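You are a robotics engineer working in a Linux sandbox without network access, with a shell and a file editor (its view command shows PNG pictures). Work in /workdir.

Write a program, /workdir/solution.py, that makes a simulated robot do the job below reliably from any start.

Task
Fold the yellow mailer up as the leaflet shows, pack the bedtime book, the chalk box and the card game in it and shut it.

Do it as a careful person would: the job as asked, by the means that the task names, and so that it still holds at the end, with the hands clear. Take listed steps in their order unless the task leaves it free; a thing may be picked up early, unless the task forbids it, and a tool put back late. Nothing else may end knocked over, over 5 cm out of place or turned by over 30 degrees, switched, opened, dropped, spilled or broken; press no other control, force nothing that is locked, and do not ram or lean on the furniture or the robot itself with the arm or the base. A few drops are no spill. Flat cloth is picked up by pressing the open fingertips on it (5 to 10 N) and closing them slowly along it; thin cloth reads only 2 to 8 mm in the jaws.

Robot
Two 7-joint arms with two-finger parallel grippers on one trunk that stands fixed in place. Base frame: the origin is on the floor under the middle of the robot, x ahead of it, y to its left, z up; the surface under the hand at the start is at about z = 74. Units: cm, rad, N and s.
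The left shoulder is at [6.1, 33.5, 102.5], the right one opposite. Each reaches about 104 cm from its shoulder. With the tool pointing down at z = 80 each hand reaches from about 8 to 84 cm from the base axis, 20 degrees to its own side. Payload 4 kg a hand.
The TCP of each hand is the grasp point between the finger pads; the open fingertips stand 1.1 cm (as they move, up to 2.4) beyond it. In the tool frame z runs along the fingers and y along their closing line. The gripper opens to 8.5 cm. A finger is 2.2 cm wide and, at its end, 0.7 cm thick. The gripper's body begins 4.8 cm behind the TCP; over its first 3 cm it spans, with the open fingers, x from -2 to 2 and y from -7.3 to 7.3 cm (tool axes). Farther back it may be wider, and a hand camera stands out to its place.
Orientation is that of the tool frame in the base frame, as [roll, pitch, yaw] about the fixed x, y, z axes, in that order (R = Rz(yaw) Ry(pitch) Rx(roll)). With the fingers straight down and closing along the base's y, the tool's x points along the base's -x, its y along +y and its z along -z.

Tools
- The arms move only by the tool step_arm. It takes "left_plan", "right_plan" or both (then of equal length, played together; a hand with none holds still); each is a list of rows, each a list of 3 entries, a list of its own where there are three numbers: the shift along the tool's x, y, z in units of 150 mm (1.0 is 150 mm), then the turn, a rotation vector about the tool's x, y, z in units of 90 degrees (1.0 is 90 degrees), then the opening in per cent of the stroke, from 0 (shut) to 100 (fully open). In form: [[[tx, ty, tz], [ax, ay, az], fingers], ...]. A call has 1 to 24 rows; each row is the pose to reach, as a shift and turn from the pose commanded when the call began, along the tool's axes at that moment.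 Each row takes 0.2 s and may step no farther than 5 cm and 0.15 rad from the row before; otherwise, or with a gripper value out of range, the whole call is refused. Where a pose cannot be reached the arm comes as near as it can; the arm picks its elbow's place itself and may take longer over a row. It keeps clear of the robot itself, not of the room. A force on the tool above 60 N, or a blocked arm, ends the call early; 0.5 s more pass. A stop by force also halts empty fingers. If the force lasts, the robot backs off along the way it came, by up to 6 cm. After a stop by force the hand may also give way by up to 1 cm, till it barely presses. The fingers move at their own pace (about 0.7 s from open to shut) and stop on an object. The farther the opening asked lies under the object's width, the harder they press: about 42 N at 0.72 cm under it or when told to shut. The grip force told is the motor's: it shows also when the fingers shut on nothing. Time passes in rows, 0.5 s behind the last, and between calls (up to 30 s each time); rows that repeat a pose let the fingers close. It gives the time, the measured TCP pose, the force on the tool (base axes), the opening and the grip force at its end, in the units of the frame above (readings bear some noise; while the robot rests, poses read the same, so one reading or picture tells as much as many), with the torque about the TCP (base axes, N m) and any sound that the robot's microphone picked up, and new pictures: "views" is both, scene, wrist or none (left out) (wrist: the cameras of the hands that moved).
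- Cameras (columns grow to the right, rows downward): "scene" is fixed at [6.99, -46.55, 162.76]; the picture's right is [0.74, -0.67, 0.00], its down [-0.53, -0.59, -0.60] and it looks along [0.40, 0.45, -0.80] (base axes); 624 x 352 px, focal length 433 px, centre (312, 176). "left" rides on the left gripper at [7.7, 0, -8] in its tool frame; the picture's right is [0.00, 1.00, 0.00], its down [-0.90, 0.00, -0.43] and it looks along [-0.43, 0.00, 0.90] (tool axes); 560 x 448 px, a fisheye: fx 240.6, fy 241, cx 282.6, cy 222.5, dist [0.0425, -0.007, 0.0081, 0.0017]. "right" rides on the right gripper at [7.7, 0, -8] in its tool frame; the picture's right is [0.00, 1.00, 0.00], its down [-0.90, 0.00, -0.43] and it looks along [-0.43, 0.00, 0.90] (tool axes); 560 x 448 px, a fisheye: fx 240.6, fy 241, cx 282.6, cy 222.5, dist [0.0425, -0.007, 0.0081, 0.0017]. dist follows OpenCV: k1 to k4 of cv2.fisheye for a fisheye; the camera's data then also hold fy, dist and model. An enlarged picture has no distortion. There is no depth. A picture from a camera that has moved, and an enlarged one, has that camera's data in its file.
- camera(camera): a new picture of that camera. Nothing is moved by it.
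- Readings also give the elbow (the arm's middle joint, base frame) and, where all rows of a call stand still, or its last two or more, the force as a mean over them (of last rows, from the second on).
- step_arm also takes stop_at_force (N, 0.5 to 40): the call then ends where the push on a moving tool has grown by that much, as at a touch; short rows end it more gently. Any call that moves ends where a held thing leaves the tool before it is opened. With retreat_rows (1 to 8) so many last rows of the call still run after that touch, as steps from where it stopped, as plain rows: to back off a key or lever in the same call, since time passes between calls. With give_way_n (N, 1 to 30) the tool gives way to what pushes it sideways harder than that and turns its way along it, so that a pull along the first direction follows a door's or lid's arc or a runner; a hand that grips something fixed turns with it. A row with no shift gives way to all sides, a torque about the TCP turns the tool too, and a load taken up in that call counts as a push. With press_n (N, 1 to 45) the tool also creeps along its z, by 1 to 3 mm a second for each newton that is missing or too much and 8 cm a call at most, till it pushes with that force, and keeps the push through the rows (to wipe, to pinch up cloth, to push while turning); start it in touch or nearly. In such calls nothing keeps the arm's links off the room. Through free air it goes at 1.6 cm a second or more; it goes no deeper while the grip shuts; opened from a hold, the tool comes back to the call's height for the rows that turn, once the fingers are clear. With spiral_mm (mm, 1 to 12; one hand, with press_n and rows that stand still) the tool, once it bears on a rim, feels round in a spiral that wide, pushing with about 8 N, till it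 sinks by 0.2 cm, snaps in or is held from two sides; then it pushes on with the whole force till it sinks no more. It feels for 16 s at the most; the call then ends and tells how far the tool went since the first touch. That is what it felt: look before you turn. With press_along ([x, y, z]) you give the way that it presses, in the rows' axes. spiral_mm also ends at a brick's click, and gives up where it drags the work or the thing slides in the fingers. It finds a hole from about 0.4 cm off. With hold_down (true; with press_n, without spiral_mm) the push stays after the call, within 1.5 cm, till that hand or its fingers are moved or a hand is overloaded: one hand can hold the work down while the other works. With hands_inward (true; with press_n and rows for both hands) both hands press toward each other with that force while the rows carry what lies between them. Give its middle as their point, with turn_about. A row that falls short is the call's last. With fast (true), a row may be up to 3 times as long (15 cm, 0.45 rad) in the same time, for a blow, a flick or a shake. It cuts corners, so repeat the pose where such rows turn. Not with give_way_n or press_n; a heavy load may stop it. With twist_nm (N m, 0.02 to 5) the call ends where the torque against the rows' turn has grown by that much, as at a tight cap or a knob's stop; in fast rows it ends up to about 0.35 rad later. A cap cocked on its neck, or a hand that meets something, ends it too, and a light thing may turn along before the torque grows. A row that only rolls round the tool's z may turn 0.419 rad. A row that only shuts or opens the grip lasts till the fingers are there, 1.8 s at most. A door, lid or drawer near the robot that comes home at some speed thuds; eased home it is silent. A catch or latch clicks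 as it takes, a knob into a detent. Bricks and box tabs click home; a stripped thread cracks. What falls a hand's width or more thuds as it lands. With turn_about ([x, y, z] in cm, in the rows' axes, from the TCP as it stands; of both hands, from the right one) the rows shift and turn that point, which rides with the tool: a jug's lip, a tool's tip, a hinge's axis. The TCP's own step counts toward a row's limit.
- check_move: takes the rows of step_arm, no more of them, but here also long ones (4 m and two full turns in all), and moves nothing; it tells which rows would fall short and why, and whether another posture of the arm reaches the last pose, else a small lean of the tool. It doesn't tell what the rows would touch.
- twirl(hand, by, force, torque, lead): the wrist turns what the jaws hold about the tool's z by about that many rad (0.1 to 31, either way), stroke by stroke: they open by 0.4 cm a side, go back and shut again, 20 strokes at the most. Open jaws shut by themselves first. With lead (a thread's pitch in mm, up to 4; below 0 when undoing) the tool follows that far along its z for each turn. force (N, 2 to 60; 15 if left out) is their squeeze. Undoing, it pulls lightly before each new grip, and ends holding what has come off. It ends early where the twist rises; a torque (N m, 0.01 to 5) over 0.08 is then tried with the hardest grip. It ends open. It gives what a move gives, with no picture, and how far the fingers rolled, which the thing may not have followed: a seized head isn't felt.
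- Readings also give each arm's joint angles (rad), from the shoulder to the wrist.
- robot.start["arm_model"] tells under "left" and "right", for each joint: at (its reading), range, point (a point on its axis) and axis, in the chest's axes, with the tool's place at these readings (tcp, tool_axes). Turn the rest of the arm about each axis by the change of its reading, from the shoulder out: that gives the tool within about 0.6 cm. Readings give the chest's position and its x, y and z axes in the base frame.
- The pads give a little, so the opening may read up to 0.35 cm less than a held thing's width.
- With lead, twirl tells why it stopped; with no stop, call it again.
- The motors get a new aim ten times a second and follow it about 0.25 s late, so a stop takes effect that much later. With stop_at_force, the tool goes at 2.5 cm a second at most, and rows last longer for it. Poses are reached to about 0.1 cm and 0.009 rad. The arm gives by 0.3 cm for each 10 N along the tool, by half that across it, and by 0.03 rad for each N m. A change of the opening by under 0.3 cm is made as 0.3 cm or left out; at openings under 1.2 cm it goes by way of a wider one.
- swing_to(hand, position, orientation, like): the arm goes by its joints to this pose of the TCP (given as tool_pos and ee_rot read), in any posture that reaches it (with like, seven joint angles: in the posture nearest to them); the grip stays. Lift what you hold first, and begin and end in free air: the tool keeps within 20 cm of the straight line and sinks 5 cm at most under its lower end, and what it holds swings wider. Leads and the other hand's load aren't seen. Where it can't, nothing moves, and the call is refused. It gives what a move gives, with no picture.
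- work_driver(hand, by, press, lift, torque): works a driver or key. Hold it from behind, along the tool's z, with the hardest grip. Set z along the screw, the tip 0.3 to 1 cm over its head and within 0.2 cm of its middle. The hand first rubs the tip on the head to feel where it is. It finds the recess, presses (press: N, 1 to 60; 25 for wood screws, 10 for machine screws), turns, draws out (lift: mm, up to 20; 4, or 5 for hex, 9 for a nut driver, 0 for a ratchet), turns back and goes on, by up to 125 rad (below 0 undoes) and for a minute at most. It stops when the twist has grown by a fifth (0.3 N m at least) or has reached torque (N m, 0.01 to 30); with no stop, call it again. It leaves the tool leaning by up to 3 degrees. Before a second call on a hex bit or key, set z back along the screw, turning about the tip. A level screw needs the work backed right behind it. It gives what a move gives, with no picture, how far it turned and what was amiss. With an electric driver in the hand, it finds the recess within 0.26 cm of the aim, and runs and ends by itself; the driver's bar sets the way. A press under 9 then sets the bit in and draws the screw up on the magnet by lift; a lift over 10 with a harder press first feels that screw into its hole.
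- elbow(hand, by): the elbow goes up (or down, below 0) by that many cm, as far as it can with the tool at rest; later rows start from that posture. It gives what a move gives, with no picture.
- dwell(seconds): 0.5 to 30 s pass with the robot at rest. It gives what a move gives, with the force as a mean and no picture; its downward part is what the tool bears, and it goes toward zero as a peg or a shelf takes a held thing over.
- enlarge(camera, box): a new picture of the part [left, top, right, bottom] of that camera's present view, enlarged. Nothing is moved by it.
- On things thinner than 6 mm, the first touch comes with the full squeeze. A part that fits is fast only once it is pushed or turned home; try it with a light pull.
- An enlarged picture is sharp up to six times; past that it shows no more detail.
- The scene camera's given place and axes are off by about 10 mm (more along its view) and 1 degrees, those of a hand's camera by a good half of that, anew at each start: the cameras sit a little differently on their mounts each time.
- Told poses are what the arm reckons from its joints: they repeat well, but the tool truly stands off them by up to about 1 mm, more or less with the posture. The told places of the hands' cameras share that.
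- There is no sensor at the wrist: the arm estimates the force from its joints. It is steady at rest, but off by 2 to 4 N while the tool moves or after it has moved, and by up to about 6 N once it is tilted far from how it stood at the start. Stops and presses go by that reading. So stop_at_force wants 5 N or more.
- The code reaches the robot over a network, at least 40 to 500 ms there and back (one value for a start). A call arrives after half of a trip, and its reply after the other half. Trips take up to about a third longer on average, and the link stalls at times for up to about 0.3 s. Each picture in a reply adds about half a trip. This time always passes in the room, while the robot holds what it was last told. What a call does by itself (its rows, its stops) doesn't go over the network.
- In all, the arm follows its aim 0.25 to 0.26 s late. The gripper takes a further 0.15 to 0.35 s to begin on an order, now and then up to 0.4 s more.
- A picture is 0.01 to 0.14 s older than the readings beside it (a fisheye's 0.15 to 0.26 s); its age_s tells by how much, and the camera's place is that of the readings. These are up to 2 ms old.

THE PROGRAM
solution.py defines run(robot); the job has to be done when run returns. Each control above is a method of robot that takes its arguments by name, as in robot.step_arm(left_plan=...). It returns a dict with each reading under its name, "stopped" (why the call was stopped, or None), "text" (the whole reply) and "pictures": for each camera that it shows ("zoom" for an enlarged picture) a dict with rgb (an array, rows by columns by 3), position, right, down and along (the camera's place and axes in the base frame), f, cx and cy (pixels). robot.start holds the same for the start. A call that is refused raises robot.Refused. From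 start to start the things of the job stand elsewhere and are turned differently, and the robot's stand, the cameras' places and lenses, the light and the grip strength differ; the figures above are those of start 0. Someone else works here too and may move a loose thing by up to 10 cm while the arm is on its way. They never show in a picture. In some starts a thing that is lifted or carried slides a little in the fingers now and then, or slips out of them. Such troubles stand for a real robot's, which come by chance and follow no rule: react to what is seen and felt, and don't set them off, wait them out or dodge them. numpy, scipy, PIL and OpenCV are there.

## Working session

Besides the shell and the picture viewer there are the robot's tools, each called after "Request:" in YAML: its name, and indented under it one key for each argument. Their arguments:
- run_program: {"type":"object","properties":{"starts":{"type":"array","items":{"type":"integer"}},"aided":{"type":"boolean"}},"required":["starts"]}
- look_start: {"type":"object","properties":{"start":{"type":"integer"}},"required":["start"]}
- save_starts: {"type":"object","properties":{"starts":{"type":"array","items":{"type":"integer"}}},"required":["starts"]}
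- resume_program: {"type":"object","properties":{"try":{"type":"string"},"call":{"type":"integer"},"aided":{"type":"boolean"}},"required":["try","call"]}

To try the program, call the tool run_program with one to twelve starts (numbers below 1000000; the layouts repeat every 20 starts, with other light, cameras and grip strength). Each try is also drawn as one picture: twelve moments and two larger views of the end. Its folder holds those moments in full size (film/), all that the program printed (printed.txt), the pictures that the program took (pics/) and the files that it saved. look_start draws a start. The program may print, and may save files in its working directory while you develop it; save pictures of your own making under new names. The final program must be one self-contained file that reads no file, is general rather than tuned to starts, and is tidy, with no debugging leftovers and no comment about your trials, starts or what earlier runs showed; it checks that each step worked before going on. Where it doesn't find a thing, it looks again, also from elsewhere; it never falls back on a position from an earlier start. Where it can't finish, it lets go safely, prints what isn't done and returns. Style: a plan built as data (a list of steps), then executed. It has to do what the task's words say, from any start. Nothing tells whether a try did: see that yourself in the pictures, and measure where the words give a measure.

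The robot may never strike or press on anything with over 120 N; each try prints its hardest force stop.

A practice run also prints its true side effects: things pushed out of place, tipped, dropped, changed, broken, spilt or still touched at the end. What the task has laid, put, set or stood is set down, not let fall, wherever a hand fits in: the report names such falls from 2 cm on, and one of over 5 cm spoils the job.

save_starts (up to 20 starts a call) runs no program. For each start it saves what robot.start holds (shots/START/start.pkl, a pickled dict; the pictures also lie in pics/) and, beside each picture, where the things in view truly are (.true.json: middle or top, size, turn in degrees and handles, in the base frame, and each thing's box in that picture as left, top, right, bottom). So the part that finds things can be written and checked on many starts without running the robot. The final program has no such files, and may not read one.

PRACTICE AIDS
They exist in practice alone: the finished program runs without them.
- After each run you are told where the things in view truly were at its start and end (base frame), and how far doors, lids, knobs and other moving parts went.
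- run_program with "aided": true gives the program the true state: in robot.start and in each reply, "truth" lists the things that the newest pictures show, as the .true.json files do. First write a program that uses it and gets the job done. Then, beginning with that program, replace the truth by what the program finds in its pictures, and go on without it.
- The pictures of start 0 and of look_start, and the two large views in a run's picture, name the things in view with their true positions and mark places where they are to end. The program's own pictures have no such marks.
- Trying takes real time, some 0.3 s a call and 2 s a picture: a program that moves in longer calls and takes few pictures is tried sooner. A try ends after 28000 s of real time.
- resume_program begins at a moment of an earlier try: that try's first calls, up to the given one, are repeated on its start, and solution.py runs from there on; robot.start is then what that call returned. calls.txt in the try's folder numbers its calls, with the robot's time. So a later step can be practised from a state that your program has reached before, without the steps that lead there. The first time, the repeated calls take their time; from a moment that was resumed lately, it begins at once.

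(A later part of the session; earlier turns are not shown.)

```bash
cd /workdir && sed -n 1,520p solution.py
```

```text
"""Fold the yellow mailer as its leaflet shows, pack the three gifts and shut it."""
import re
from collections import namedtuple
from contextlib import suppress
from functools import cached_property
from itertools import product

import cv2
import numpy as np
from scipy.optimize import least_squares
from scipy.spatial.transform import Rotation

HANDS = {1: "left", -1: "right"}  # a side is +1 (left) or -1 (right)
LEFT, RIGHT = 1, -1
OPEN = 8.5
UP = np.array([0.0, 0.0, 1.0])


class Failed(Exception):
    """A step did not come out as it should."""


# ---------------------------------------------------------------- geometry

def vec(*values):
    return np.array(values, float)


def unit(v):
    return np.asarray(v, float) / np.linalg.norm(v)


def cos(degrees):
    return np.cos(np.radians(degrees))


def sin(degrees):
    return np.sin(np.radians(degrees))


def turn(axis, degrees):
    return cv2.Rodrigues(unit(axis) * np.radians(degrees))[0]


def tool_axes(wrist, camera):
    """Orientation of a hand whose wrist and camera lie in these directions from its fingers."""
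    z = -unit(wrist)
    x = unit(camera - z * (z @ camera))
    return np.column_stack([x, np.cross(z, x), z])


def tip_reach(gap):
    """How far the fingertips stand beyond the TCP: they swing on links as the jaws open."""
    return np.sqrt(5.715 ** 2 - (gap / 2 - 0.55) ** 2) - 3.27


# ---------------------------------------------------------------- arms

Way = namedtuple("Way", "pos rot gap step")  # a TCP pose, the jaws' gap, cm per row to get there
STIFFNESS = 30.0  # N for each cm that the arm gives
ELBOW_OUT = [-0.3, 0.5, -1.0, 1.45, 0.45, 1.4, 2.45]  # the posture, of either arm, that all moves start from


def tip_way(point, rot, gap, step=4.0, finger=None):
    """Put the fingertips' middle at a point, or the pad of the finger that lies toward `finger`."""
    side = 0.0 if finger is None else np.sign(rot[:, 1] @ finger)
    return Way(point - rot @ vec(0, side * gap / 2, tip_reach(gap)), rot, gap, step)


class Arms:
    """Moves the hands through waypoints and keeps their latest readings."""

    def __init__(self, robot):
        self.robot = robot
        self.last = robot.start
        self.aim = {side: self.measured(side, min(self.gap(side), OPEN)) for side in HANDS}
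        self.clicks = 0

    def note(self, reply):
        self.last = reply
        self.clicks += sum(line.count("click") for line in re.findall(r"heard:.*", reply["text"]))

    def read(self, side, name):
        return np.array(self.last[f"{HANDS[side]}_{name}"], float)

    def gap(self, side):
        return float(self.read(side, "finger_gap"))

    def measured(self, side, gap):
        rot = Rotation.from_euler("xyz", self.read(side, "ee_rot")).as_matrix()
        return Way(self.read(side, "tool_pos"), rot, gap, 4.0)

    def resync(self, side):
        """Put the aim of a hand that rests in free air right, if it has drifted from the readings."""
        aim = self.aim[side]
        true = self.measured(side, aim.gap)
        if np.linalg.norm(true.pos - aim.pos) > 0.2 or abs(true.rot - aim.rot).max() > 0.012:
            self.aim[side] = true

    def rows(self, side, ways):
        rows, at = [], self.aim[side]
        for way in ways:
            twist = Rotation.from_matrix(at.rot.T @ way.rot).as_rotvec()
            count = max(1, int(np.ceil(np.linalg.norm(way.pos - at.pos) / way.step - 1e-6)),
                        int(np.ceil(np.linalg.norm(twist) / 0.14)))
            for share in np.arange(1, count + 1) / count:
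                rows.append(way._replace(pos=at.pos + share * (way.pos - at.pos),
                                         rot=at.rot @ Rotation.from_rotvec(share * twist).as_matrix()))
            at = way
        return rows

    def play(self, plans, options):
        """One call of step_arm with these rows for each side."""
        call = dict(options)
        for side, rows in plans.items():
            at = self.aim[side]
            call[f"{HANDS[side]}_plan"] = [
                [(at.rot.T @ (row.pos - at.pos) / 15).tolist(),
                 (Rotation.from_matrix(at.rot.T @ row.rot).as_rotvec() / (np.pi / 2)).tolist(),
                 float(np.clip(100 * row.gap / OPEN, 0, 100))] for row in rows]
        self.note(self.robot.step_arm(**call))
        self.aim.update({side: rows[-1] for side, rows in plans.items()})
        short = [side for side, hand in HANDS.items()
                 if self.last["stopped"] or f"{hand} hand out of reach" in self.last["text"]]
        for side in short:
            self.aim[side] = self.measured(side, self.aim[side].gap)
        return not short

    def move(self, paths, carrying=False, **options):
        """Play {side: waypoints} together. Returns False if the robot stopped short.

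        The robot also stops when a flap that the fingers merely touched leaves them;
        unless something is being carried, the path then goes on from that row."""
        while any(paths.values()):
            paths = {side: self.rows(side, ways) for side, ways in paths.items() if ways}
            done = min(24, max(len(rows) for rows in paths.values()))
            idle = {side: [way] for side, way in self.aim.items() if side not in paths}
            if not self.play({side: (rows + [rows[-1]] * 24)[:done] for side, rows in paths.items()}, options):
                let_go = re.search(r"row (\d+).*left the tool", self.last["stopped"] or "")
                if carrying or not let_go:
                    return False
                if idle:
                    self.play(idle, {})
                done = int(let_go.group(1)) - 1
            paths = {side: rows[done:] for side, rows in paths.items()}
        return True

    def go(self, side, *ways, **options):
        self.together({side: ways}, **options)

    def together(self, paths, **options):
        if not self.move(paths, **options):
            raise Failed(self.last["stopped"] or "a pose was out of reach")

    def swing(self, side, way):
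        orientation = Rotation.from_matrix(way.rot).as_euler("xyz").tolist()
        self.note(self.robot.swing_to(hand=HANDS[side], position=way.pos.tolist(), orientation=orientation,
                                      like=ELBOW_OUT))
        self.aim[side] = way._replace(gap=self.aim[side].gap)
        self.resync(side)

    def bear_down(self, side, force):
        """Lower a hand that rests on something till it presses about this hard."""
        for _ in range(3):
            at, depth = self.aim[side], (force - self.read(side, "force")[2]) / STIFFNESS
            self.go(side, at._replace(pos=at.pos - np.clip(depth, 0, 0.4) * UP, step=0.15))

    def jaws(self, side, gap):
        self.go(side, self.aim[side]._replace(gap=gap))

    def wait(self, seconds):
        self.note(self.robot.dwell(seconds=seconds))


# ---------------------------------------------------------------- the mailer

# The mailer's frame: origin under the middle of its base, u toward the lid, v to the left, z up.
# A panel hangs on its parent by a crease through `hinge` and lies flat in the direction `out`.
Panel = namedtuple("Panel", "parent hinge out outline")
CARD = 0.3
TABLE = 74.0


def mirrored(half):
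    return half + [(u, -v) for u, v in reversed(half)]


def blank():
    panels = {
        "base": Panel(None, (0, 0), (1, 0), mirrored([(-6.15, 9.83), (6.15, 9.83)])),
        "front": Panel("base", (-6.15, 0), (-1, 0), mirrored([(-13.45, 9.5), (-6.15, 9.5)])),
        "back": Panel("base", (6.15, 0), (1, 0), mirrored([(6.15, 9.5), (13.45, 9.5)])),
        "lid": Panel("back", (13.45, 0), (1, 0), mirrored([(13.45, 8.7), (25.39, 8.7)])),
        "tuck": Panel("lid", (25.39, 0), (1, 0),
                      mirrored([(25.39, 8.25), (30.3, 8.25), (31.6, 7.75), (32.15, 6.4)])),
    }
    ear = [(6.45, 9.5), (6.45, 15.13), (11.9, 15.13), (13.15, 12.7), (13.15, 9.5)]
    wing = [(13.75, 8.7), (13.95, 10.2), (14.7, 11.8), (16.3, 13.55), (18.5, 15.05), (22.5, 15.05),
            (24.9, 8.7)]
    for side, hand in HANDS.items():
        for name, parent, hinge, outline in [
            ("front ear", "front", (-6.15, 9.5), [(-u, v) for u, v in ear]),
            ("back ear", "back", (6.15, 9.5), ear),
            ("wing", "lid", (13.45, 8.7), wing),
            ("outer", "base", (0, 9.83), [(-6.25, 9.83), (-6.25, 17.12), (6.25, 17.12), (6.25, 9.83)]),
            ("top", f"{hand} outer", (0, 17.12), [(-5.9, 17.12), (-5.9, 17.82), (5.9, 17.82), (5.9, 17.12)]),
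            ("inner", f"{hand} top", (0, 17.82), [(-5.9, 17.82), (-5.75, 24.95), (5.75, 24.95), (5.9, 17.82)]),
        ]:
            panels[f"{hand} {name}"] = Panel(parent, (hinge[0], side * hinge[1]), (0, side),
                                             [(u, side * v) for u, v in outline])
    return panels


PANELS = blank()


class Crease(namedtuple("Crease", "point out up")):
    """A crease in the room: its flap points along `out` when flat and along `up` at 90 degrees."""

    def toward(self, angle):
        return self.out * cos(angle) + self.up * sin(angle)

    def at(self, angle, radius, behind=0.0):
        """A point of the flap at this angle, or `behind` its outer face."""
        return self.point + self.toward(angle) * radius + self.toward(angle - 90) * behind

    def moved(self, shift):
        return self._replace(point=self.point + shift)


class Mailer:
    """Where the mailer lies and how far each crease is folded (degrees)."""

    def __init__(self, origin, yaw, angles=()):
        self.origin, self.yaw = np.array(origin, float), yaw
        self.angles = dict.fromkeys(PANELS, 0.0)
        self.angles.update(angles)

    @property
    def rot(self):
        return turn(UP, self.yaw)

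    def along(self, u, v, z):
        return self.rot @ vec(u, v, z)

    def at(self, u, v, z):
        return self.origin + self.along(u, v, z)

    def local(self, points):
        return ((points - self.origin) @ self.rot).T

    def folded(self, angles):
        return Mailer(self.origin, self.yaw, {**self.angles, **angles})

    def changed(self, change, creases=()):
        """Shifted in x and y, turned, and folded further at these creases, by the values in `change`."""
        angles = {name: self.angles[name] + by for name, by in zip(creases, change[3:])}
        return Mailer(self.origin + vec(*change[:2], 0), self.yaw + change[2], {**self.angles, **angles})

    def frames(self):
        """For each panel, the rotation and shift that take its flat points (u, v, 0) into the room."""
        frames = {"base": (self.rot, self.origin + UP * CARD / 2)}
        for name, panel in PANELS.items():
            if panel.parent:
                rot, shift = frames[panel.parent]
                fold = turn((panel.out[1], -panel.out[0], 0), self.angles[name])
                hinge = vec(*panel.hinge, 0)
                frames[name] = (rot @ fold, shift + rot @ (hinge - fold @ hinge))
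        return frames

    def crease(self, name):
        panel = PANELS[name]
        rot, shift = self.frames()[panel.parent]
        return Crease(rot @ vec(*panel.hinge, 0) + shift, rot @ vec(*panel.out, 0), rot[:, 2])


# ---------------------------------------------------------------- the gifts

# A gift's cover has one colour, with paler marks on it: a field, the picture in that, and the title.
Gift = namedtuple("Gift", "name size colour marks")
Colour = namedtuple("Colour", "hue spread least_saturation")
Mark = namedtuple("Mark", "middle size corner_radius paleness")
BOOK = Gift("bedtime book", (7.85, 5.55), Colour(292, 58, 0.02), (
    Mark((0.92, 0), (4.9, 3.9), 1.95, 1), Mark((0.9, -0.4), (2.2, 1.3), 0.6, -0.5),
    Mark((-2.75, 0), (0.7, 4.6), 0, 0.4)))
CHALK = Gift("chalk box", (9.2, 4.8), Colour(175, 35, 0.03), (
    Mark((0, -0.91), (8.26, 2.42), 0.5, 1), Mark((0, -0.91), (7.5, 1.8), 0, -0.3),
    Mark((0, 1.3), (6.6, 1.2), 0, 0.3)))
CARDS = Gift("card game", (8.8, 5.6), Colour(20, 28, 0.36), (
    Mark((0, -1.05), (7.84, 2.76), 0.5, 1), Mark((1.3, -1.1), (4.4, 1.5), 0, -0.5),
    Mark((0, 1.6), (7.4, 1.0), 0, 0.3)))
GIFTS = (BOOK, CHALK, CARDS)
THICK = 1.6


# ---------------------------------------------------------------- seeing

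WELL_SEEN, CLEARLY_SEEN = 0.7, 0.88  # the agreement at which the mailer counts as found, and ends the search
FAIR_MATCH, GOOD_MATCH = 0.45, 0.6  # the likeness at which a gift is worth a closer look, and counts as found


def sample(image, pixels):
    """The image's values at these pixels (any shape, ending in 2); 0 outside it."""
    grid = pixels.reshape(-1, pixels.shape[-2], 2).astype(np.float32)
    return cv2.remap(image, grid, None, cv2.INTER_LINEAR).reshape(pixels.shape[:-1] + image.shape[2:])


class View:
    """A hand camera's picture. `mount` corrects the camera's told place: a shift, then a turn."""

    def __init__(self, picture, mount):
        self.picture, self.mount = picture, mount
        self.told = np.column_stack([picture[axis] for axis in ("right", "down", "along")])
        rgb = cv2.GaussianBlur(np.asarray(picture["rgb"], np.float32), (0, 0), 0.7)
        light = rgb.max(2)
        grey = (light - rgb.min(2) < 0.3 * light) & (light > 30)
        white = np.median(rgb[grey & (light >= np.percentile(light[grey], 60))], 0)
        self.rgb = rgb / white
        light = self.rgb.max(2)
        self.chroma = self.rgb[..., :2].min(2) - self.rgb[..., 2]
        yellowness = self.chroma / (light + 0.05)
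        vivid = yellowness[(yellowness > 0.33) & (light > 0.5)]
        share = np.interp(light, (0.85, 1.05), (0.72, 0.45))  # bright light bleaches the card
        least = np.maximum(share * (np.median(vivid) if vivid.size else 0.6), 0.31)
        yellow = (yellowness > least) & (light > 0.12)
        other = (yellowness < 0.65 * least) & (light > 0.4)  # what is dark may be a hand that hides the card
        self.yellow = np.float32(yellow) - other

    @cached_property
    def edges(self):
        """For each pixel, the direction of the edge there (at twice its angle) times its clearness, 0 to 1."""
        shade = np.log(self.rgb[..., 1] + 0.05)
        x, y = cv2.Scharr(shade, -1, 1, 0, scale=1 / 32), cv2.Scharr(shade, -1, 0, 1, scale=1 / 32)
        tensor = cv2.GaussianBlur(np.dstack([x * x - y * y, 2 * x * y, x * x + y * y]), (0, 0), 0.8)
        return tensor[..., :2] / (tensor[..., 2:] + 0.06 ** 2)

    @cached_property
    def bare(self):
        """1 on the white table and the card, -1 on other things, 0 where it is too dark to tell."""
        light = self.rgb.max(2)
        white = (self.rgb.min(2) > 0.78 * light) & (light > 0.4)
        return np.float32(np.where(white | (self.yellow > 0), 1, np.where(light > 0.3, -1, 0)))

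    def tints(self, colour):
        """How clearly each pixel has this colour, 0 to 1, and how pale it is."""
        hue, saturation, light = cv2.split(cv2.cvtColor(self.rgb, cv2.COLOR_RGB2HSV))
        strength = (1 - abs(hue - colour.hue) / colour.spread) * saturation * np.minimum(light / 0.75, 1)
        return np.clip((strength - colour.least_saturation) / 0.15, 0, 1), -np.log(saturation + 0.1)

    def edge_match(self, pixels, normals):
        """How clearly an edge with each of these normals runs through each of these pixels."""
        x, y = normals[..., 0], normals[..., 1]
        return (sample(self.edges, pixels) * np.stack([x * x - y * y, 2 * x * y], -1)).sum(-1)

    def pose(self):
        return self.picture["position"] + self.told @ self.mount[:3], self.told @ cv2.Rodrigues(self.mount[3:])[0]

    def pixels(self, points):
        lens, (origin, axes) = self.picture, self.pose()
        seen = (points - origin) @ axes
        radius = np.hypot(seen[..., 0], seen[..., 1]) + 1e-9
        angle = np.minimum(np.arctan2(radius, seen[..., 2]), 1.7)
        bent = angle * np.polyval([*lens["dist"][::-1], 1], angle ** 2)
        focal, centre = vec(lens["f"], lens["fy"]), vec(lens["cx"], lens["cy"]) - 0.5
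        return seen[..., :2] * (bent / radius)[..., None] * focal + centre


def edge_points():
    """Points along the edges of all panels: each one's panel, flat place and outward direction."""
    points = []
    for index, panel in enumerate(PANELS.values()):
        corners = np.array([(u, v, 0) for u, v in panel.outline])
        following = np.roll(corners, -1, 0)
        sense = np.sign(np.cross(corners, following)[:, 2].sum())
        for a, b in zip(corners, following):
            count, outward = int(np.ceil(np.linalg.norm(b - a) / 0.6)), sense * np.cross(unit(b - a), UP)
            points += [(index, a + (b - a) * (k + 0.5) / count, outward) for k in range(count)]
    return map(np.array, zip(*points))


EDGE_PANEL, EDGE_FLAT, EDGE_OUTWARD = edge_points()
EDGE_SPLITS = np.flatnonzero(np.diff(EDGE_PANEL)) + 1


def edge_pixels(frames, view, beyond=0.0):
    """Where a view shows the edge points, or points that many cm beyond them."""
    rot, shift = (np.array(part)[EDGE_PANEL] for part in zip(*frames.values()))
    return view.pixels(np.einsum("nij,nj->ni", rot, EDGE_FLAT + beyond * EDGE_OUTWARD) + shift)


def edge_normals(pixels):
    ahead = np.vstack([np.roll(p, -1, 0) - np.roll(p, 1, 0) for p in np.split(pixels, EDGE_SPLITS)])
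    return ahead[:, ::-1] * (1, -1) / (np.linalg.norm(ahead, axis=1)[:, None] + 1e-9)


def silhouette(pixels, view):
    mask = np.zeros(view.yellow.shape, np.uint8)
    for polygon in np.split(np.int32(pixels * 16), EDGE_SPLITS):
        cv2.fillPoly(mask, [polygon], 1, shift=4)
    return mask


def overlap(box, views):
    """The yellow under the mailer's silhouette, less the other colours there, in square cm."""
    frames, total = box.frames(), 0.0
    for view in views:
        mask = silhouette(edge_pixels(frames, view), view)
        pixel_size = (view.picture["position"][2] - TABLE) / view.picture["f"]
        total += cv2.mean(view.yellow, mask)[0] * cv2.countNonZero(mask) * pixel_size ** 2
    return total


Rim = namedtuple("Rim", "shown found normals pixels")


def find_rim(box, view, reach):
    """For the edge points on the silhouette, the place within `reach` pixels where the yellow ends."""
    frames = box.frames()
    pixels = edge_pixels(frames, view)
    normals = edge_normals(pixels)
    normals *= np.sign((normals * (edge_pixels(frames, view, 0.1) - pixels)).sum(1))[:, None]
    steps = np.arange(-reach, reach + 0.1, 0.5)

    def across(image, offsets):
        return sample(image, pixels[:, None] + np.reshape(offsets, (-1, 1)) * normals[:, None])

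    free = across(np.float32(silhouette(pixels, view)), (2, 3.5, 5)).max(1) < 0.3
    drop = across(view.chroma, steps - 1) - across(view.chroma, steps + 1)
    ends = (across(view.yellow, steps - 2) > 0.5) & (across(view.yellow, steps + 2.5) < 0.5)
    best = np.argmax(drop * ends * (1 - 0.4 * abs(steps) / reach), 1)[:, None]
    peak = np.maximum(drop - 0.6 * np.take_along_axis(drop, best, 1), 0) * (abs(steps - steps[best]) < 1.6)
    offsets = (peak * steps).sum(1) / (peak.sum(1) + 1e-9)
    found = free & ((drop * ends).max(1) > 0.06)
    shown = free & (abs(across(view.yellow, (-3, 3))).min(1) > 0.5)
    return Rim(shown, found, normals[found], (pixels + offsets[:, None] * normals)[found])


def rim_errors(box, views, rims):
    frames = box.frames()
    return np.concatenate([((edge_pixels(frames, view)[rim.found] - rim.pixels) * rim.normals).sum(1)
                           for view, rim in zip(views, rims)])


def agreement(box, views):
    """The share of the silhouette in sight along which the yellow ends within two pixels."""
    rims = [find_rim(box, view, 2) for view in views]
    return sum((rim.found & rim.shown).sum() for rim in rims) / (sum(rim.shown.sum() for rim in rims) + 10)


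def climb(score, steps, rounds):
    """Look for the changes that give the highest score, one at a time, in ever smaller steps."""
    change = np.zeros(len(steps))
    best = score(change)
    for scale in rounds:
        for step in np.vstack([np.diag(steps), -np.diag(steps)]) * scale:
            while (tried := score(change + step)) > best:
                change, best = change + step, tried
    return change


def place_roughly(guess, views):
    """Slide and turn a guess onto the yellow."""
    best = climb(lambda change: overlap(guess.changed(change), views), vec(1, 1, 4), (3, 2, 1, 1, 0.5, 0.25))
    return guess.changed(best)


def fold_roughly(guess, views, creases):
    """Fold a guess that lies nearly right onto the yellow, at those of these creases that move much of it."""
    creases = [name for name in creases if not name.endswith(("ear", "wing"))]

    def changed(change):
        return guess.changed(np.roll(change, 3), creases)

    def score(change):
        return overlap(changed(change), views) - 0.15 * abs(change[:-3]).sum()

    return changed(climb(score, vec(*[6] * len(creases), 0.5, 0.5, 2), (2, 1, 1, 0.5, 0.5, 0.25, 0.25)))


def fit_rim(guess, views, creases=(), mounts=()):
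    """Fit the mailer's place, these creases and these camera mounts to the rim of the yellow."""
    count = 3 + len(creases)
    spread = np.array([30, 30, 90] + [6] * len(creases) + [0.5, 0.5, 0.5, 0.01, 0.01, 0.01] * len(mounts))
    change = np.zeros(len(spread))

    def changed(change):
        for mount, value in zip(mounts, (change * spread)[count:].reshape(-1, 6)):
            mount[:] = value
        return guess.changed(change * spread, creases)

    for reach in (14, 7, 4, 2.5) if mounts else (7, 4, 2.5):
        rims = [find_rim(changed(change), view, reach) for view in views]
        change = least_squares(lambda change: np.r_[rim_errors(changed(change), views, rims), change], change,
                               loss="cauchy", f_scale=reach / 4, x_scale="jac", max_nfev=8).x
    return changed(change)


def flap_angle(box, view, name):
    """The fold of a flap that shows only against other card, from its edges."""
    panel = PANELS[name]
    free = (EDGE_PANEL == list(PANELS).index(name)) & ((EDGE_FLAT[:, :2] - panel.hinge) @ panel.out > 1.5)

    def match(angle):
        pixels = edge_pixels(box.folded({name: angle}).frames(), view)
        faintness = 1.8 if angle > 65 else 1  # against card, an edge shows less than against the table
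        return faintness * np.maximum(view.edge_match(pixels[free], edge_normals(pixels)[free]), 0).mean()

    return max(range(-40, 125), key=match)


def loose_creases(box, moving):
    """The creases that show in the silhouette and may stand otherwise than this."""
    angles = box.angles
    loose = {name for name in PANELS if angles[name] or name in moving}
    if angles["back"]:
        loose |= {"lid", "tuck", "left wing", "right wing"}
    for hand in HANDS.values():
        loose -= {f"{hand} {flap}" for flap in ("front ear", "back ear", "wing") if angles[f"{hand} {flap}"] > 70}
        if angles[f"{hand} inner"] > 90:
            loose -= {"front", "back", f"{hand} outer", f"{hand} top", f"{hand} inner"}
```

```bash
cd /workdir && sed -n 520,980p solution.py
```

```text
            loose -= {"front", "back", f"{hand} outer", f"{hand} top", f"{hand} inner"}
    return sorted(loose)


def track(box, folds, views):
    """Find the mailer near where it was, with these folds made in full, in part or not at all."""
    shapes = [box.folded({name: box.angles[name] + share * (angle - box.angles[name]) for name, angle in folds.items()})
              for share in ((1, 0.66, 0.33, 0) if folds else (1,))]
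    creases = [loose_creases(shape, folds) for shape in shapes]

    def placed(shape, shifts):
        return max((place_roughly(shape.changed(shift), views) for shift in shifts),
                   key=lambda guess: overlap(guess, views), default=shape)

    best, seen = 0.0, None
    for shifts in ([], [(0, 0, 0)], list(product((-7, 7), (-7, 7), (-20, 20)))):
        rough = [fold_roughly(placed(shape, shifts), views, loose) for shape, loose in zip(shapes, creases)]
        likeliest = np.argmax([overlap(guess, views) - 2 * rank for rank, guess in enumerate(rough)])
        for rank in sorted({0, likeliest}):
            fit = fit_rim(rough[rank], views, creases[rank])
            if (share := agreement(fit, views)) > best:
                best, seen = share, fit
        if best > CLEARLY_SEEN:
            break
    if best < WELL_SEEN:
        raise Failed("the mailer is not to be seen in the shape it should have")
    return seen


Spot = namedtuple("Spot", "match middle heading")


def level_grid(middle, heading, size, cell):
    """A level field of points, `cell` apart; its first axis runs along the heading."""
    u, v = np.meshgrid(*[(np.arange(n) - (n - 1) / 2) * cell for n in np.round(np.divide(size, cell))], indexing="ij")
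    return middle + np.dstack([u, v, 0 * u]) @ turn(UP, heading).T


def search(view, layers, cell, middle, radius, headings):
    """For each heading, the place level with `middle` and within `radius` of it that is most like some patterns.

    `layers` pairs images of the view with their patterns."""
    def likeness(image, pattern, heading, count):
        grid = level_grid(middle, heading, cell * np.add(pattern.shape, count - 1), cell)
        grain = 0.15 * (-1) ** np.indices(grid.shape[:2]).sum(0)  # keeps faint likenesses from counting
        return cv2.matchTemplate(np.float32(sample(image, view.pixels(grid)) + grain), pattern, cv2.TM_CCOEFF_NORMED)

    spots = []
    for heading in headings:
        places = level_grid(middle, heading, [2 * radius + cell] * 2, cell)
        matches = np.mean([likeness(*layer, heading, len(places)) for layer in layers], 0)
        spots.append(Spot(matches.max(), places.reshape(-1, 3)[matches.argmax()], heading))
    return spots


def best_of(spots):
    return max(spots, key=lambda spot: spot.match)


def find_blank(views):
    """Find the flat blank anywhere on the table, roughly."""
    pattern, middle = np.zeros((53, 57), np.float32), vec(9, 0)
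    for panel in PANELS.values():
        cv2.fillPoly(pattern, [np.int32((panel.outline - middle + (26, 28))[:, ::-1] * 16)], 1, shift=4)
    spot = best_of(best_of(search(view, [(view.yellow, pattern)], 1.0, vec(55, 0, TABLE), 45, range(-180, 180, 8)))
                   for view in views)
    if spot.match < 0.5:
        raise Failed("the mailer is not to be seen")
    return place_roughly(Mailer(spot.middle - turn(UP, spot.heading) @ vec(*middle, 0), spot.heading), views)


def table_limits(views, box):
    """The x of the table's near edge, and the y up to which things stand to the right of the blank."""
    grid = level_grid(vec(50, 0, TABLE), 0, (80, 100), 0.5)
    x, y = grid[..., 0], grid[..., 1]
    bare = sum(sample(view.bare, view.pixels(grid)) for view in views)
    edge = x[np.argmax((bare > 0).mean(1) > 0.5), 0]
    things = cv2.morphologyEx(np.uint8(bare < 0), cv2.MORPH_OPEN, np.ones((5, 5))) > 0
    return edge, y[things & (x > edge + 3) & (x < edge + 42) & (y < box.origin[1])].max(initial=-50)


def cover(gift, cell):
    """A gift seen from above: the pattern of its colour, with a margin round it, and that of its pale marks."""
    def drawn(marks, margin):
        points, pattern = level_grid(np.zeros(3), 0, np.add(gift.size, 2 * margin), cell)[..., :2], 0
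        for middle, size, radius, value in marks:
            over = abs(points - middle) - np.divide(size, 2) + radius
            distance = np.linalg.norm(np.maximum(over, 0), axis=2) + np.minimum(over.max(2), 0) - radius
            pattern += value * np.clip(0.5 - distance / (1.5 * cell), 0, 1)
        return np.float32(pattern)

    plain = drawn([Mark((0, 0), gift.size, 0, 1)], 0.8)
    return [plain - drawn(gift.marks[:1], 0.8), drawn(gift.marks, 0)] if gift.marks else [plain]


def find_gift(view, gift, near, radius, rise=0.0):
    """The likeliest spot of a gift's top face within `radius` of a point. `rise`: how unsure its height is."""
    tints = view.tints(gift.colour)
    coarse, fine = (list(zip(tints, cover(gift, cell))) for cell in (0.35, 0.1))

    def refined(spot):
        ways = vec((1, 0, 0), (0, 1, 0), unit(view.pose()[0] - spot.middle))

        def moved(change):
            middle = spot.middle + change[:3] @ ways
            tried = search(view, fine, 0.1, middle, 0, [spot.heading + change[3]])[0]
            return tried if abs(middle[2] - near[2]) <= rise + 0.01 else tried._replace(match=0)

        return moved(climb(lambda change: moved(change).match, vec(0.2, 0.2, 0.4, 3), (1, 1, 0.5, 0.5, 0.25)))

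    spots = [spot for height in {-0.6 * rise, 0, 0.6 * rise}
             for spot in search(view, coarse, 0.35, near + height * UP, radius, range(0, 360, 8))]
    return best_of(map(refined, sorted(spots, key=lambda spot: spot.match)[-6:]))


# ---------------------------------------------------------------- hands and eyes together

SET_TIME = 6.0  # seconds for which a fold is held; card keeps about 0.6 of a held fold
SHOULDER, ARM_REACH, HAND_LENGTH = vec(6.1, 33.5, 102.5), 71.0, 33.0


def backed_off(way, distance, step=4.0):
    return way._replace(pos=way.pos - distance * way.rot[:, 2], step=step)


def shifted(way, shift, step=4.0):
    return way._replace(pos=way.pos + shift, step=step)


def downward(side, point, heading, gap, step=4.0):
    """The fingers down at a point, with the camera toward `heading`, leaning as far as the arm's reach needs."""
    inward = SHOULDER * (1, side, 1) - point - HAND_LENGTH * UP
    lean = max(np.linalg.norm(inward) - ARM_REACH, 0) / HAND_LENGTH
    rot = tool_axes(UP + lean * unit(inward), vec(cos(heading), sin(heading), 0))
    return tip_way(point + abs(rot[2, 1]) * gap / 2 * UP, rot, gap, step)


class Job:
    """The robot, what it knows of the mailer, and the small moves that the steps are made of."""

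    def __init__(self, robot):
        self.robot, self.arms = robot, Arms(robot)
        self.mounts = {side: np.zeros(6) for side in HANDS}
        self.posts = {}  # where each hand last went to watch from
        self.box = None  # the mailer as last seen
        self.work_place = None
        self.folds, self.pending = {}, {}  # the planned folds: those made, and those under way
        self.holding = None  # the grip that steadies the mailer, and its side
        self.attempt = 0

    def axes(self, wrist, camera):
        return tool_axes(self.box.along(*wrist), self.box.along(*camera))

    def tip(self, place, rot, gap, step=4.0):
        return tip_way(self.box.at(*place), rot, gap, step)

    def parked(self, side):
        """Beside and above the mailer, out of every flap's way, with the camera on it."""
        return self.tip((-2, 23 * side, 27), self.axes((0, side * 1.1, 1), (0, -side, 0)), OPEN)

    def post(self, paths):
        """Send hands along these paths, to watch from their ends."""
        self.arms.together(paths)
        for side in paths:
            self.arms.resync(side)
            self.posts[side] = self.arms.aim[side].pos

    def overlook(self, x):
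        """Post each hand high over its half of the table, with its elbow out."""
        ways = {side: tip_way(vec(x, 2 + 21 * side, TABLE + 30), tool_axes(UP, vec(-1, 0, 0)), OPEN) for side in HANDS}
        for side, way in ways.items():
            with suppress(self.robot.Refused):
                self.arms.swing(side, way)
        self.post({side: [way] for side, way in ways.items()})

    def park(self, side, *before):
        self.post({side: [*before, self.parked(side)]})

    def watching(self):
        return [side for side, post in self.posts.items() if np.linalg.norm(self.arms.aim[side].pos - post) < 1]

    def view(self, side):
        return View(self.robot.camera(camera=HANDS[side])["pictures"][HANDS[side]], self.mounts[side])

    def look(self, sides=()):
        """See the mailer anew, from these hands or those that watch. Returns the views, by side."""
        views = {side: self.view(side) for side in sides or self.watching()}
        self.box = track(Mailer(self.box.origin, self.box.yaw, self.folds), self.pending, list(views.values()))
        return views

    def has_moved(self, sides=()):
        """Whether the mailer lies elsewhere than it was last seen."""
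        before = self.box
        self.look(sides)
        if np.linalg.norm(self.box.origin - before.origin) < 0.8 and abs(self.box.yaw - before.yaw) < 3:
            self.box = before
        return self.box is not before

    def approach(self, paths):
        """Bring hands up to the mailer, and make sure that it is still there."""
        self.arms.together(paths)
        if self.has_moved():
            raise Failed("the mailer has moved")

    def pinch(self, side):
        self.arms.jaws(side, 0)
        if not 0.12 < self.arms.gap(side) < 0.8:
            raise Failed(f"the {HANDS[side]} jaws have not got the card")

    def hold(self, holding):
        """Steady the mailer with this grip and hand, or with none."""
        if holding != self.holding and self.holding:
            grip, side = self.holding
            self.let_go(side, 1.6 if grip is by_tuck else 3.5)
            self.holding = None
            self.look()
        if holding != self.holding:
            grip, side = holding
            grip(self, side)
            self.holding = holding
            self.look()

    def let_go(self, side, gap):
        self.arms.jaws(side, gap)
        self.park(side, backed_off(self.arms.aim[side], 9, 2.5))

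    def clear_hands(self):
        """Take both hands out of whatever they were doing, the steadying one last."""
        holder = self.holding and self.holding[1]
        self.holding = None
        for side in sorted(set(HANDS) - set(self.watching()), key=lambda side: side == holder):
            opened = self.arms.aim[side]._replace(gap=min(self.arms.gap(side) + 2, OPEN))
            away = backed_off(opened, 12, 2.0)
            self.arms.move({side: [opened]})
            self.arms.move({side: [away] if away.pos[2] < TABLE + 36 else []})

    def recover(self):
        """Clear the hands and find the mailer again, from above if it doesn't show from beside."""
        self.clear_hands()
        if self.work_place is not None:
            try:
                self.post({side: [self.parked(side)] for side in HANDS})
                self.look()
            except Failed:
                self.overlook(44)
                if not self.folds:
                    self.box = find_blank([self.view(side) for side in HANDS])
                self.look()

    def pin(self, side, u, v, gap, lean):
        """Pin the blank to the table with both fingertips."""
        rot = self.axes((0, side * sin(lean), cos(lean)), (0, -side, 0))
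        touch = CARD + 1.1 * sin(lean)
        near = self.tip((u, v, touch + 1), rot, gap, 2.0)
        return [backed_off(near, 8), near, self.tip((u, v, touch - 1.6), rot, gap, 0.6)]

    def unpin(self, side):
        up = shifted(self.arms.aim[side], 2.3 * UP, 1.0)
        return [up, backed_off(up, 8, 3.0)]

    def lift_edge(self, side, crease, length, camera):
        """Raise a flap that lies flat: the back of a finger bears on its edge and takes it along.

        A first, low lift leaves the edge off the table, so that the second gets a deeper hold."""
        rot = tool_axes(crease.toward(90), self.box.along(*camera))

        def nail(angle, radius, height, step):
            return tip_way(crease.at(angle, radius) + 0.75 * crease.out + (height - CARD / 2) * UP, rot, 0, step)

        clear = length + 1.2
        for bearing, top in ((length - 1.4, 32), (length - 0.9, 56)):
            self.arms.go(side, nail(0, clear + 1, 6, 4.0), nail(0, clear, 0.8, 2.0), nail(0, clear, -0.3, 0.5),
                         nail(0, bearing, -0.3, 0.4))
            self.arms.go(side, *[nail(angle, bearing, -0.3, 0.4) for angle in np.linspace(6, top, 6)])
            self.arms.wait(SET_TIME / 2)
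            self.arms.go(side, nail(0.6 * top, length, -0.3, 1.5), nail(0.3 * top, clear + 1, 0, 1.5))


def behind(crease, angle, length, overlap, rot, step=1.5):
    """Shut fingers, turned as given, against the outer face of a flap, `overlap` in from its far edge."""
    wrist = -rot[:, 2]
    slope = max(angle, np.degrees(np.arctan2(wrist @ crease.up, wrist @ crease.out)))
    normal = crease.toward(slope - 90)
    corners = vec((1.1, 0.75, 0), (0.8, 1.3, -0.5))
    stand_off = max(corners[:, :2] @ abs(normal @ rot)[:2] - corners[:, 2] * (normal @ rot)[2]) + CARD / 2
    return tip_way(crease.at(angle, length) - overlap * crease.toward(slope) + stand_off * normal, rot, 0.0, step)


def by_front(job, side):
    """Grip the front wall from above."""
    around = job.tip((-6.15, 3.5 * side, 4.9), job.axes((0, side * sin(40), cos(40)), (0, -side, 0)), 5.0, 1.5)
    job.approach({side: [shifted(around, 6 * UP)]})
    job.arms.go(side, around)
    job.pinch(side)


def by_wall(job, side):
    """Bear down on a side wall."""
    on_top = job.tip((-1, 8.6 * side, 8.1), job.axes((0, side * sin(30), cos(30)), (0, -side, 0)), 0, 0.5)
    job.approach({side: [backed_off(on_top, 4)]})
    job.arms.go(side, shifted(on_top, UP, 1.5), on_top)
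    job.arms.bear_down(side, 18)


def on_tuck(box, side, gap, step=2.0):
    """The jaws round the end of the tuck flap."""
    crease, angle, outward = box.crease("tuck"), box.angles["tuck"], box.along(0, side, 0)
    rot = tool_axes(outward + 0.55 * crease.toward(angle), -side * crease.toward(angle))
    return tip_way(crease.at(angle, 3.5) + 5.4 * outward, rot, gap, step)


def by_tuck(job, side):
    """Grip the tuck flap and bear down on the standing lid with it."""
    around = on_tuck(job.box, side, 3.0)
    job.approach({side: [backed_off(around, 10)]})
    job.arms.go(side, around)
    job.pinch(side)
    job.arms.go(side, shifted(job.arms.aim[side], -0.4 * UP, 0.2))


# ---------------------------------------------------------------- folding

def survey(job):
    """Find the blank from three poses of each hand, and with it how the cameras truly sit."""
    def views_from(way):
        job.post({side: [way(side)] for side in HANDS})
        return [job.view(side) for side in HANDS]

    job.mounts = {side: np.zeros(6) for side in HANDS}
    job.overlook((48, 40, 56)[job.attempt % 3])
    views = [job.view(side) for side in HANDS]
    guess = find_blank(views)
    job.box = Mailer(guess.origin, 0)
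    views += views_from(lambda side: job.tip((2, 13 * side, 25), job.axes((0, 0.2 * side, 1), (-1, 0, 0)), OPEN))
    views += views_from(job.parked)
    box = fit_rim(guess, views, (), list(job.mounts.values()))
    if min(agreement(box, views[first:first + 2]) for first in (0, 2, 4)) < WELL_SEEN:
        raise Failed("the views of the blank do not agree")
    edge, things = table_limits(views[:4], box)
    y = np.clip(things + 32, 16, 28)  # room for the fingers beyond the side wall, within the right arm's reach
    x = np.clip(edge + 19, 43, 52 - (y - 16) / 3)
    if x < edge + 15.5:  # with no table for a finger before the front wall, that wall has to jut out
        x = min(x, edge + 11)
    job.box, job.work_place = box, vec(x, y, TABLE)


def square(job):
    """Slide the blank square to the work place, with the shut fingers in two opposite corners of its outline."""
    def cornered(side, share, clear, height, step):
        at = Mailer(box.origin + share * (goal.origin - box.origin), box.yaw + share * (goal.yaw - box.yaw))
        corner = at.at(np.copysign(7.0 + clear, side * box.yaw), side * (16.25 + clear), height)
        return downward(side, corner, at.yaw - 90 * side, 0, step)

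    def both(*stages):
        return {side: [cornered(side, *stage) for stage in stages] for side in HANDS}

    for _ in range(4):
        box, goal = job.box, Mailer(job.work_place, job.box.yaw - np.clip(job.box.yaw, -75, 75))
        if abs(box.yaw) < 3 and np.linalg.norm(box.origin - goal.origin) < 1.2:
            return
        job.arms.together(both((0, 1.5, 10, 4.0)))
        if job.has_moved(HANDS):
            continue
        job.arms.together(both((0, 1.5, 1, 3.0), (0, 1.5, -0.15, 0.4), (0, 0.2, -0.15, 0.5)))
        job.arms.together(both(*[(share, 0.2, -0.15, 1.5) for share in np.linspace(0, 1, 20)]))
        job.box = goal
        job.post({side: [*ways, job.parked(side)] for side, ways in both((1, 1, 0.3, 0.5), (1, 1, 10, 4.0)).items()})
        job.look()
    raise Failed("the blank does not follow the fingers")


def raise_front(job, fold=165):
    arms, box = job.arms, job.box
    crease = box.crease("front").moved(box.along(0, -3.5, 0))
    rot = tool_axes(crease.toward(82), box.along(0, 1, 0))

    def pushing(angle):
        length, lap = np.interp(angle, (40, 70), (6.9, 7.25)), np.interp(angle, (90, 150), (1.7, 2.2))
        return behind(crease, angle, length, lap, rot)

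    start = max(16, box.angles["front"] - 20)
    beside = shifted(pushing(start), 1.6 * crease.out, 1.5)
    if box.angles["front"] < 25:
        job.approach({LEFT: job.pin(LEFT, 3, 1, 5.0, 45)})
        job.lift_edge(RIGHT, crease, 7.25, (0, 1, 0))
        arms.go(LEFT, job.unpin(LEFT)[0], *job.pin(LEFT, 7, 3, 5.0, 45)[1:])
    else:
        job.approach({LEFT: job.pin(LEFT, 7, 3, 5.0, 45)})
        arms.go(RIGHT, shifted(beside, 2 * crease.out + 9 * UP), shifted(beside, 2 * crease.out, 2.0))
    arms.go(RIGHT, beside, pushing(start)._replace(step=0.6), *map(pushing, np.linspace(start + 8, fold, 16)))
    arms.wait(SET_TIME + 3)
    job.park(RIGHT, *map(pushing, np.linspace(fold, 75, 9)), backed_off(pushing(75), 8))
    job.park(LEFT, *job.unpin(LEFT))


def raise_back(job, fold=160):
    """Raise the back wall, and the lid with it, by its right ear."""
    arms, box = job.arms, job.box
    start, ear = box.angles["back"], box.angles["right back ear"]

    def on_ear(wall, ear, gap=0.0, step=2.0):
        rise = box.crease("back").toward(wall)
        crease = box.folded({"back": wall}).crease("right back ear")
        return tip_way(crease.at(ear, 2.8) + 3.8 * rise, tool_axes(crease.toward(ear) + 0.38 * rise, rise), gap, step)

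    if start < 25:
        start, crease = 0, box.folded({"back": 0}).crease("right back ear").moved(box.along(3.6, 0, 0))
        job.approach({LEFT: job.pin(LEFT, 7, 3, 5.0, 45)})
        job.lift_edge(RIGHT, crease, 5.63, (1, 0, 0))
        beside = tip_way(crease.at(10, 6.5), tool_axes(crease.toward(82), box.along(1, 0, 0)), 3.5, 1.5, crease.out)
        arms.go(RIGHT, shifted(arms.aim[RIGHT], 3 * UP)._replace(gap=3.5))
        arms.go(RIGHT, shifted(beside, 4 * UP, 1.5), beside, on_ear(0, 55, 3.5, 1.0))
        job.pinch(RIGHT)
        arms.go(LEFT, *job.unpin(LEFT), *job.pin(LEFT, 0, 17.5, OPEN, 50))
    else:
        job.approach({LEFT: job.pin(LEFT, 0, 17.5, OPEN, 50)})
        arms.go(RIGHT, backed_off(on_ear(start, ear, 4.0), 9), on_ear(start, ear, 4.0))
        job.pinch(RIGHT)
    path = [on_ear(wall, np.interp(wall, (0, 20, 90, 125, 160), (55, 42, 0, -12, -54)))
            for wall in np.linspace(7, fold, 23) if wall > start]
    arms.go(RIGHT, *path, shifted(path[-1], box.crease("back").toward(255), 0.3))
    arms.wait(SET_TIME + 3)
    arms.go(RIGHT, *path[:-11:-1])
    job.let_go(RIGHT, 3.5)
    job.park(LEFT, *job.unpin(LEFT))


def fold_ear(job, side, wall, fold=156):
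    name = f"{HANDS[side]} {wall} ear"
    crease = job.box.folded({"front": 90, "back": 88}).crease(name).moved(2.5 * UP)

    def pushing(angle):
        steep = 1.3 if wall == "front" else np.interp(angle, (20, 100), (0.6, 0.75))
        rot = tool_axes(crease.toward(np.interp(angle, (20, 100), (0, 24))) + steep * UP, UP)
        return behind(crease, angle, 5.63, 1.4, rot)

    start = min(-40, job.folds[name] - 15)
    first = shifted(pushing(start), -crease.up, 2.5)
    job.arms.go(side, backed_off(first, 9), first)
    job.arms.go(side, *map(pushing, np.linspace(start, fold, 17)))
    job.arms.wait(SET_TIME)
    job.park(side, *map(pushing, np.linspace(fold, 60, 8)), backed_off(pushing(60), 10))


def stand_back(job, side):
    """Set the back wall and the lid upright by a wing, and bend that wing out of the side wall's way."""
    def on_wing(box, angle, gap, step):
        rise = box.crease("lid").toward(box.angles["lid"])
        crease = box.crease(f"{HANDS[side]} wing")
        rot = tool_axes(crease.toward(angle) + 0.8 * rise, rise)
        return tip_way(crease.at(angle, 3.0) + 6.0 * rise, rot, gap, step)

    around, upright = on_wing(job.box, -5, 6.0, 2.5), job.box.folded({"back": 91, "lid": 0})
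    job.arms.go(side, backed_off(around, 8), around)
    job.arms.go(side, on_wing(upright, -28, 2.0, 0.5))
    job.pinch(side)
    job.arms.wait(SET_TIME / 2)
    job.arms.go(side, on_wing(upright, -10, 0, 0.5))
    job.let_go(side, 5.0)
```

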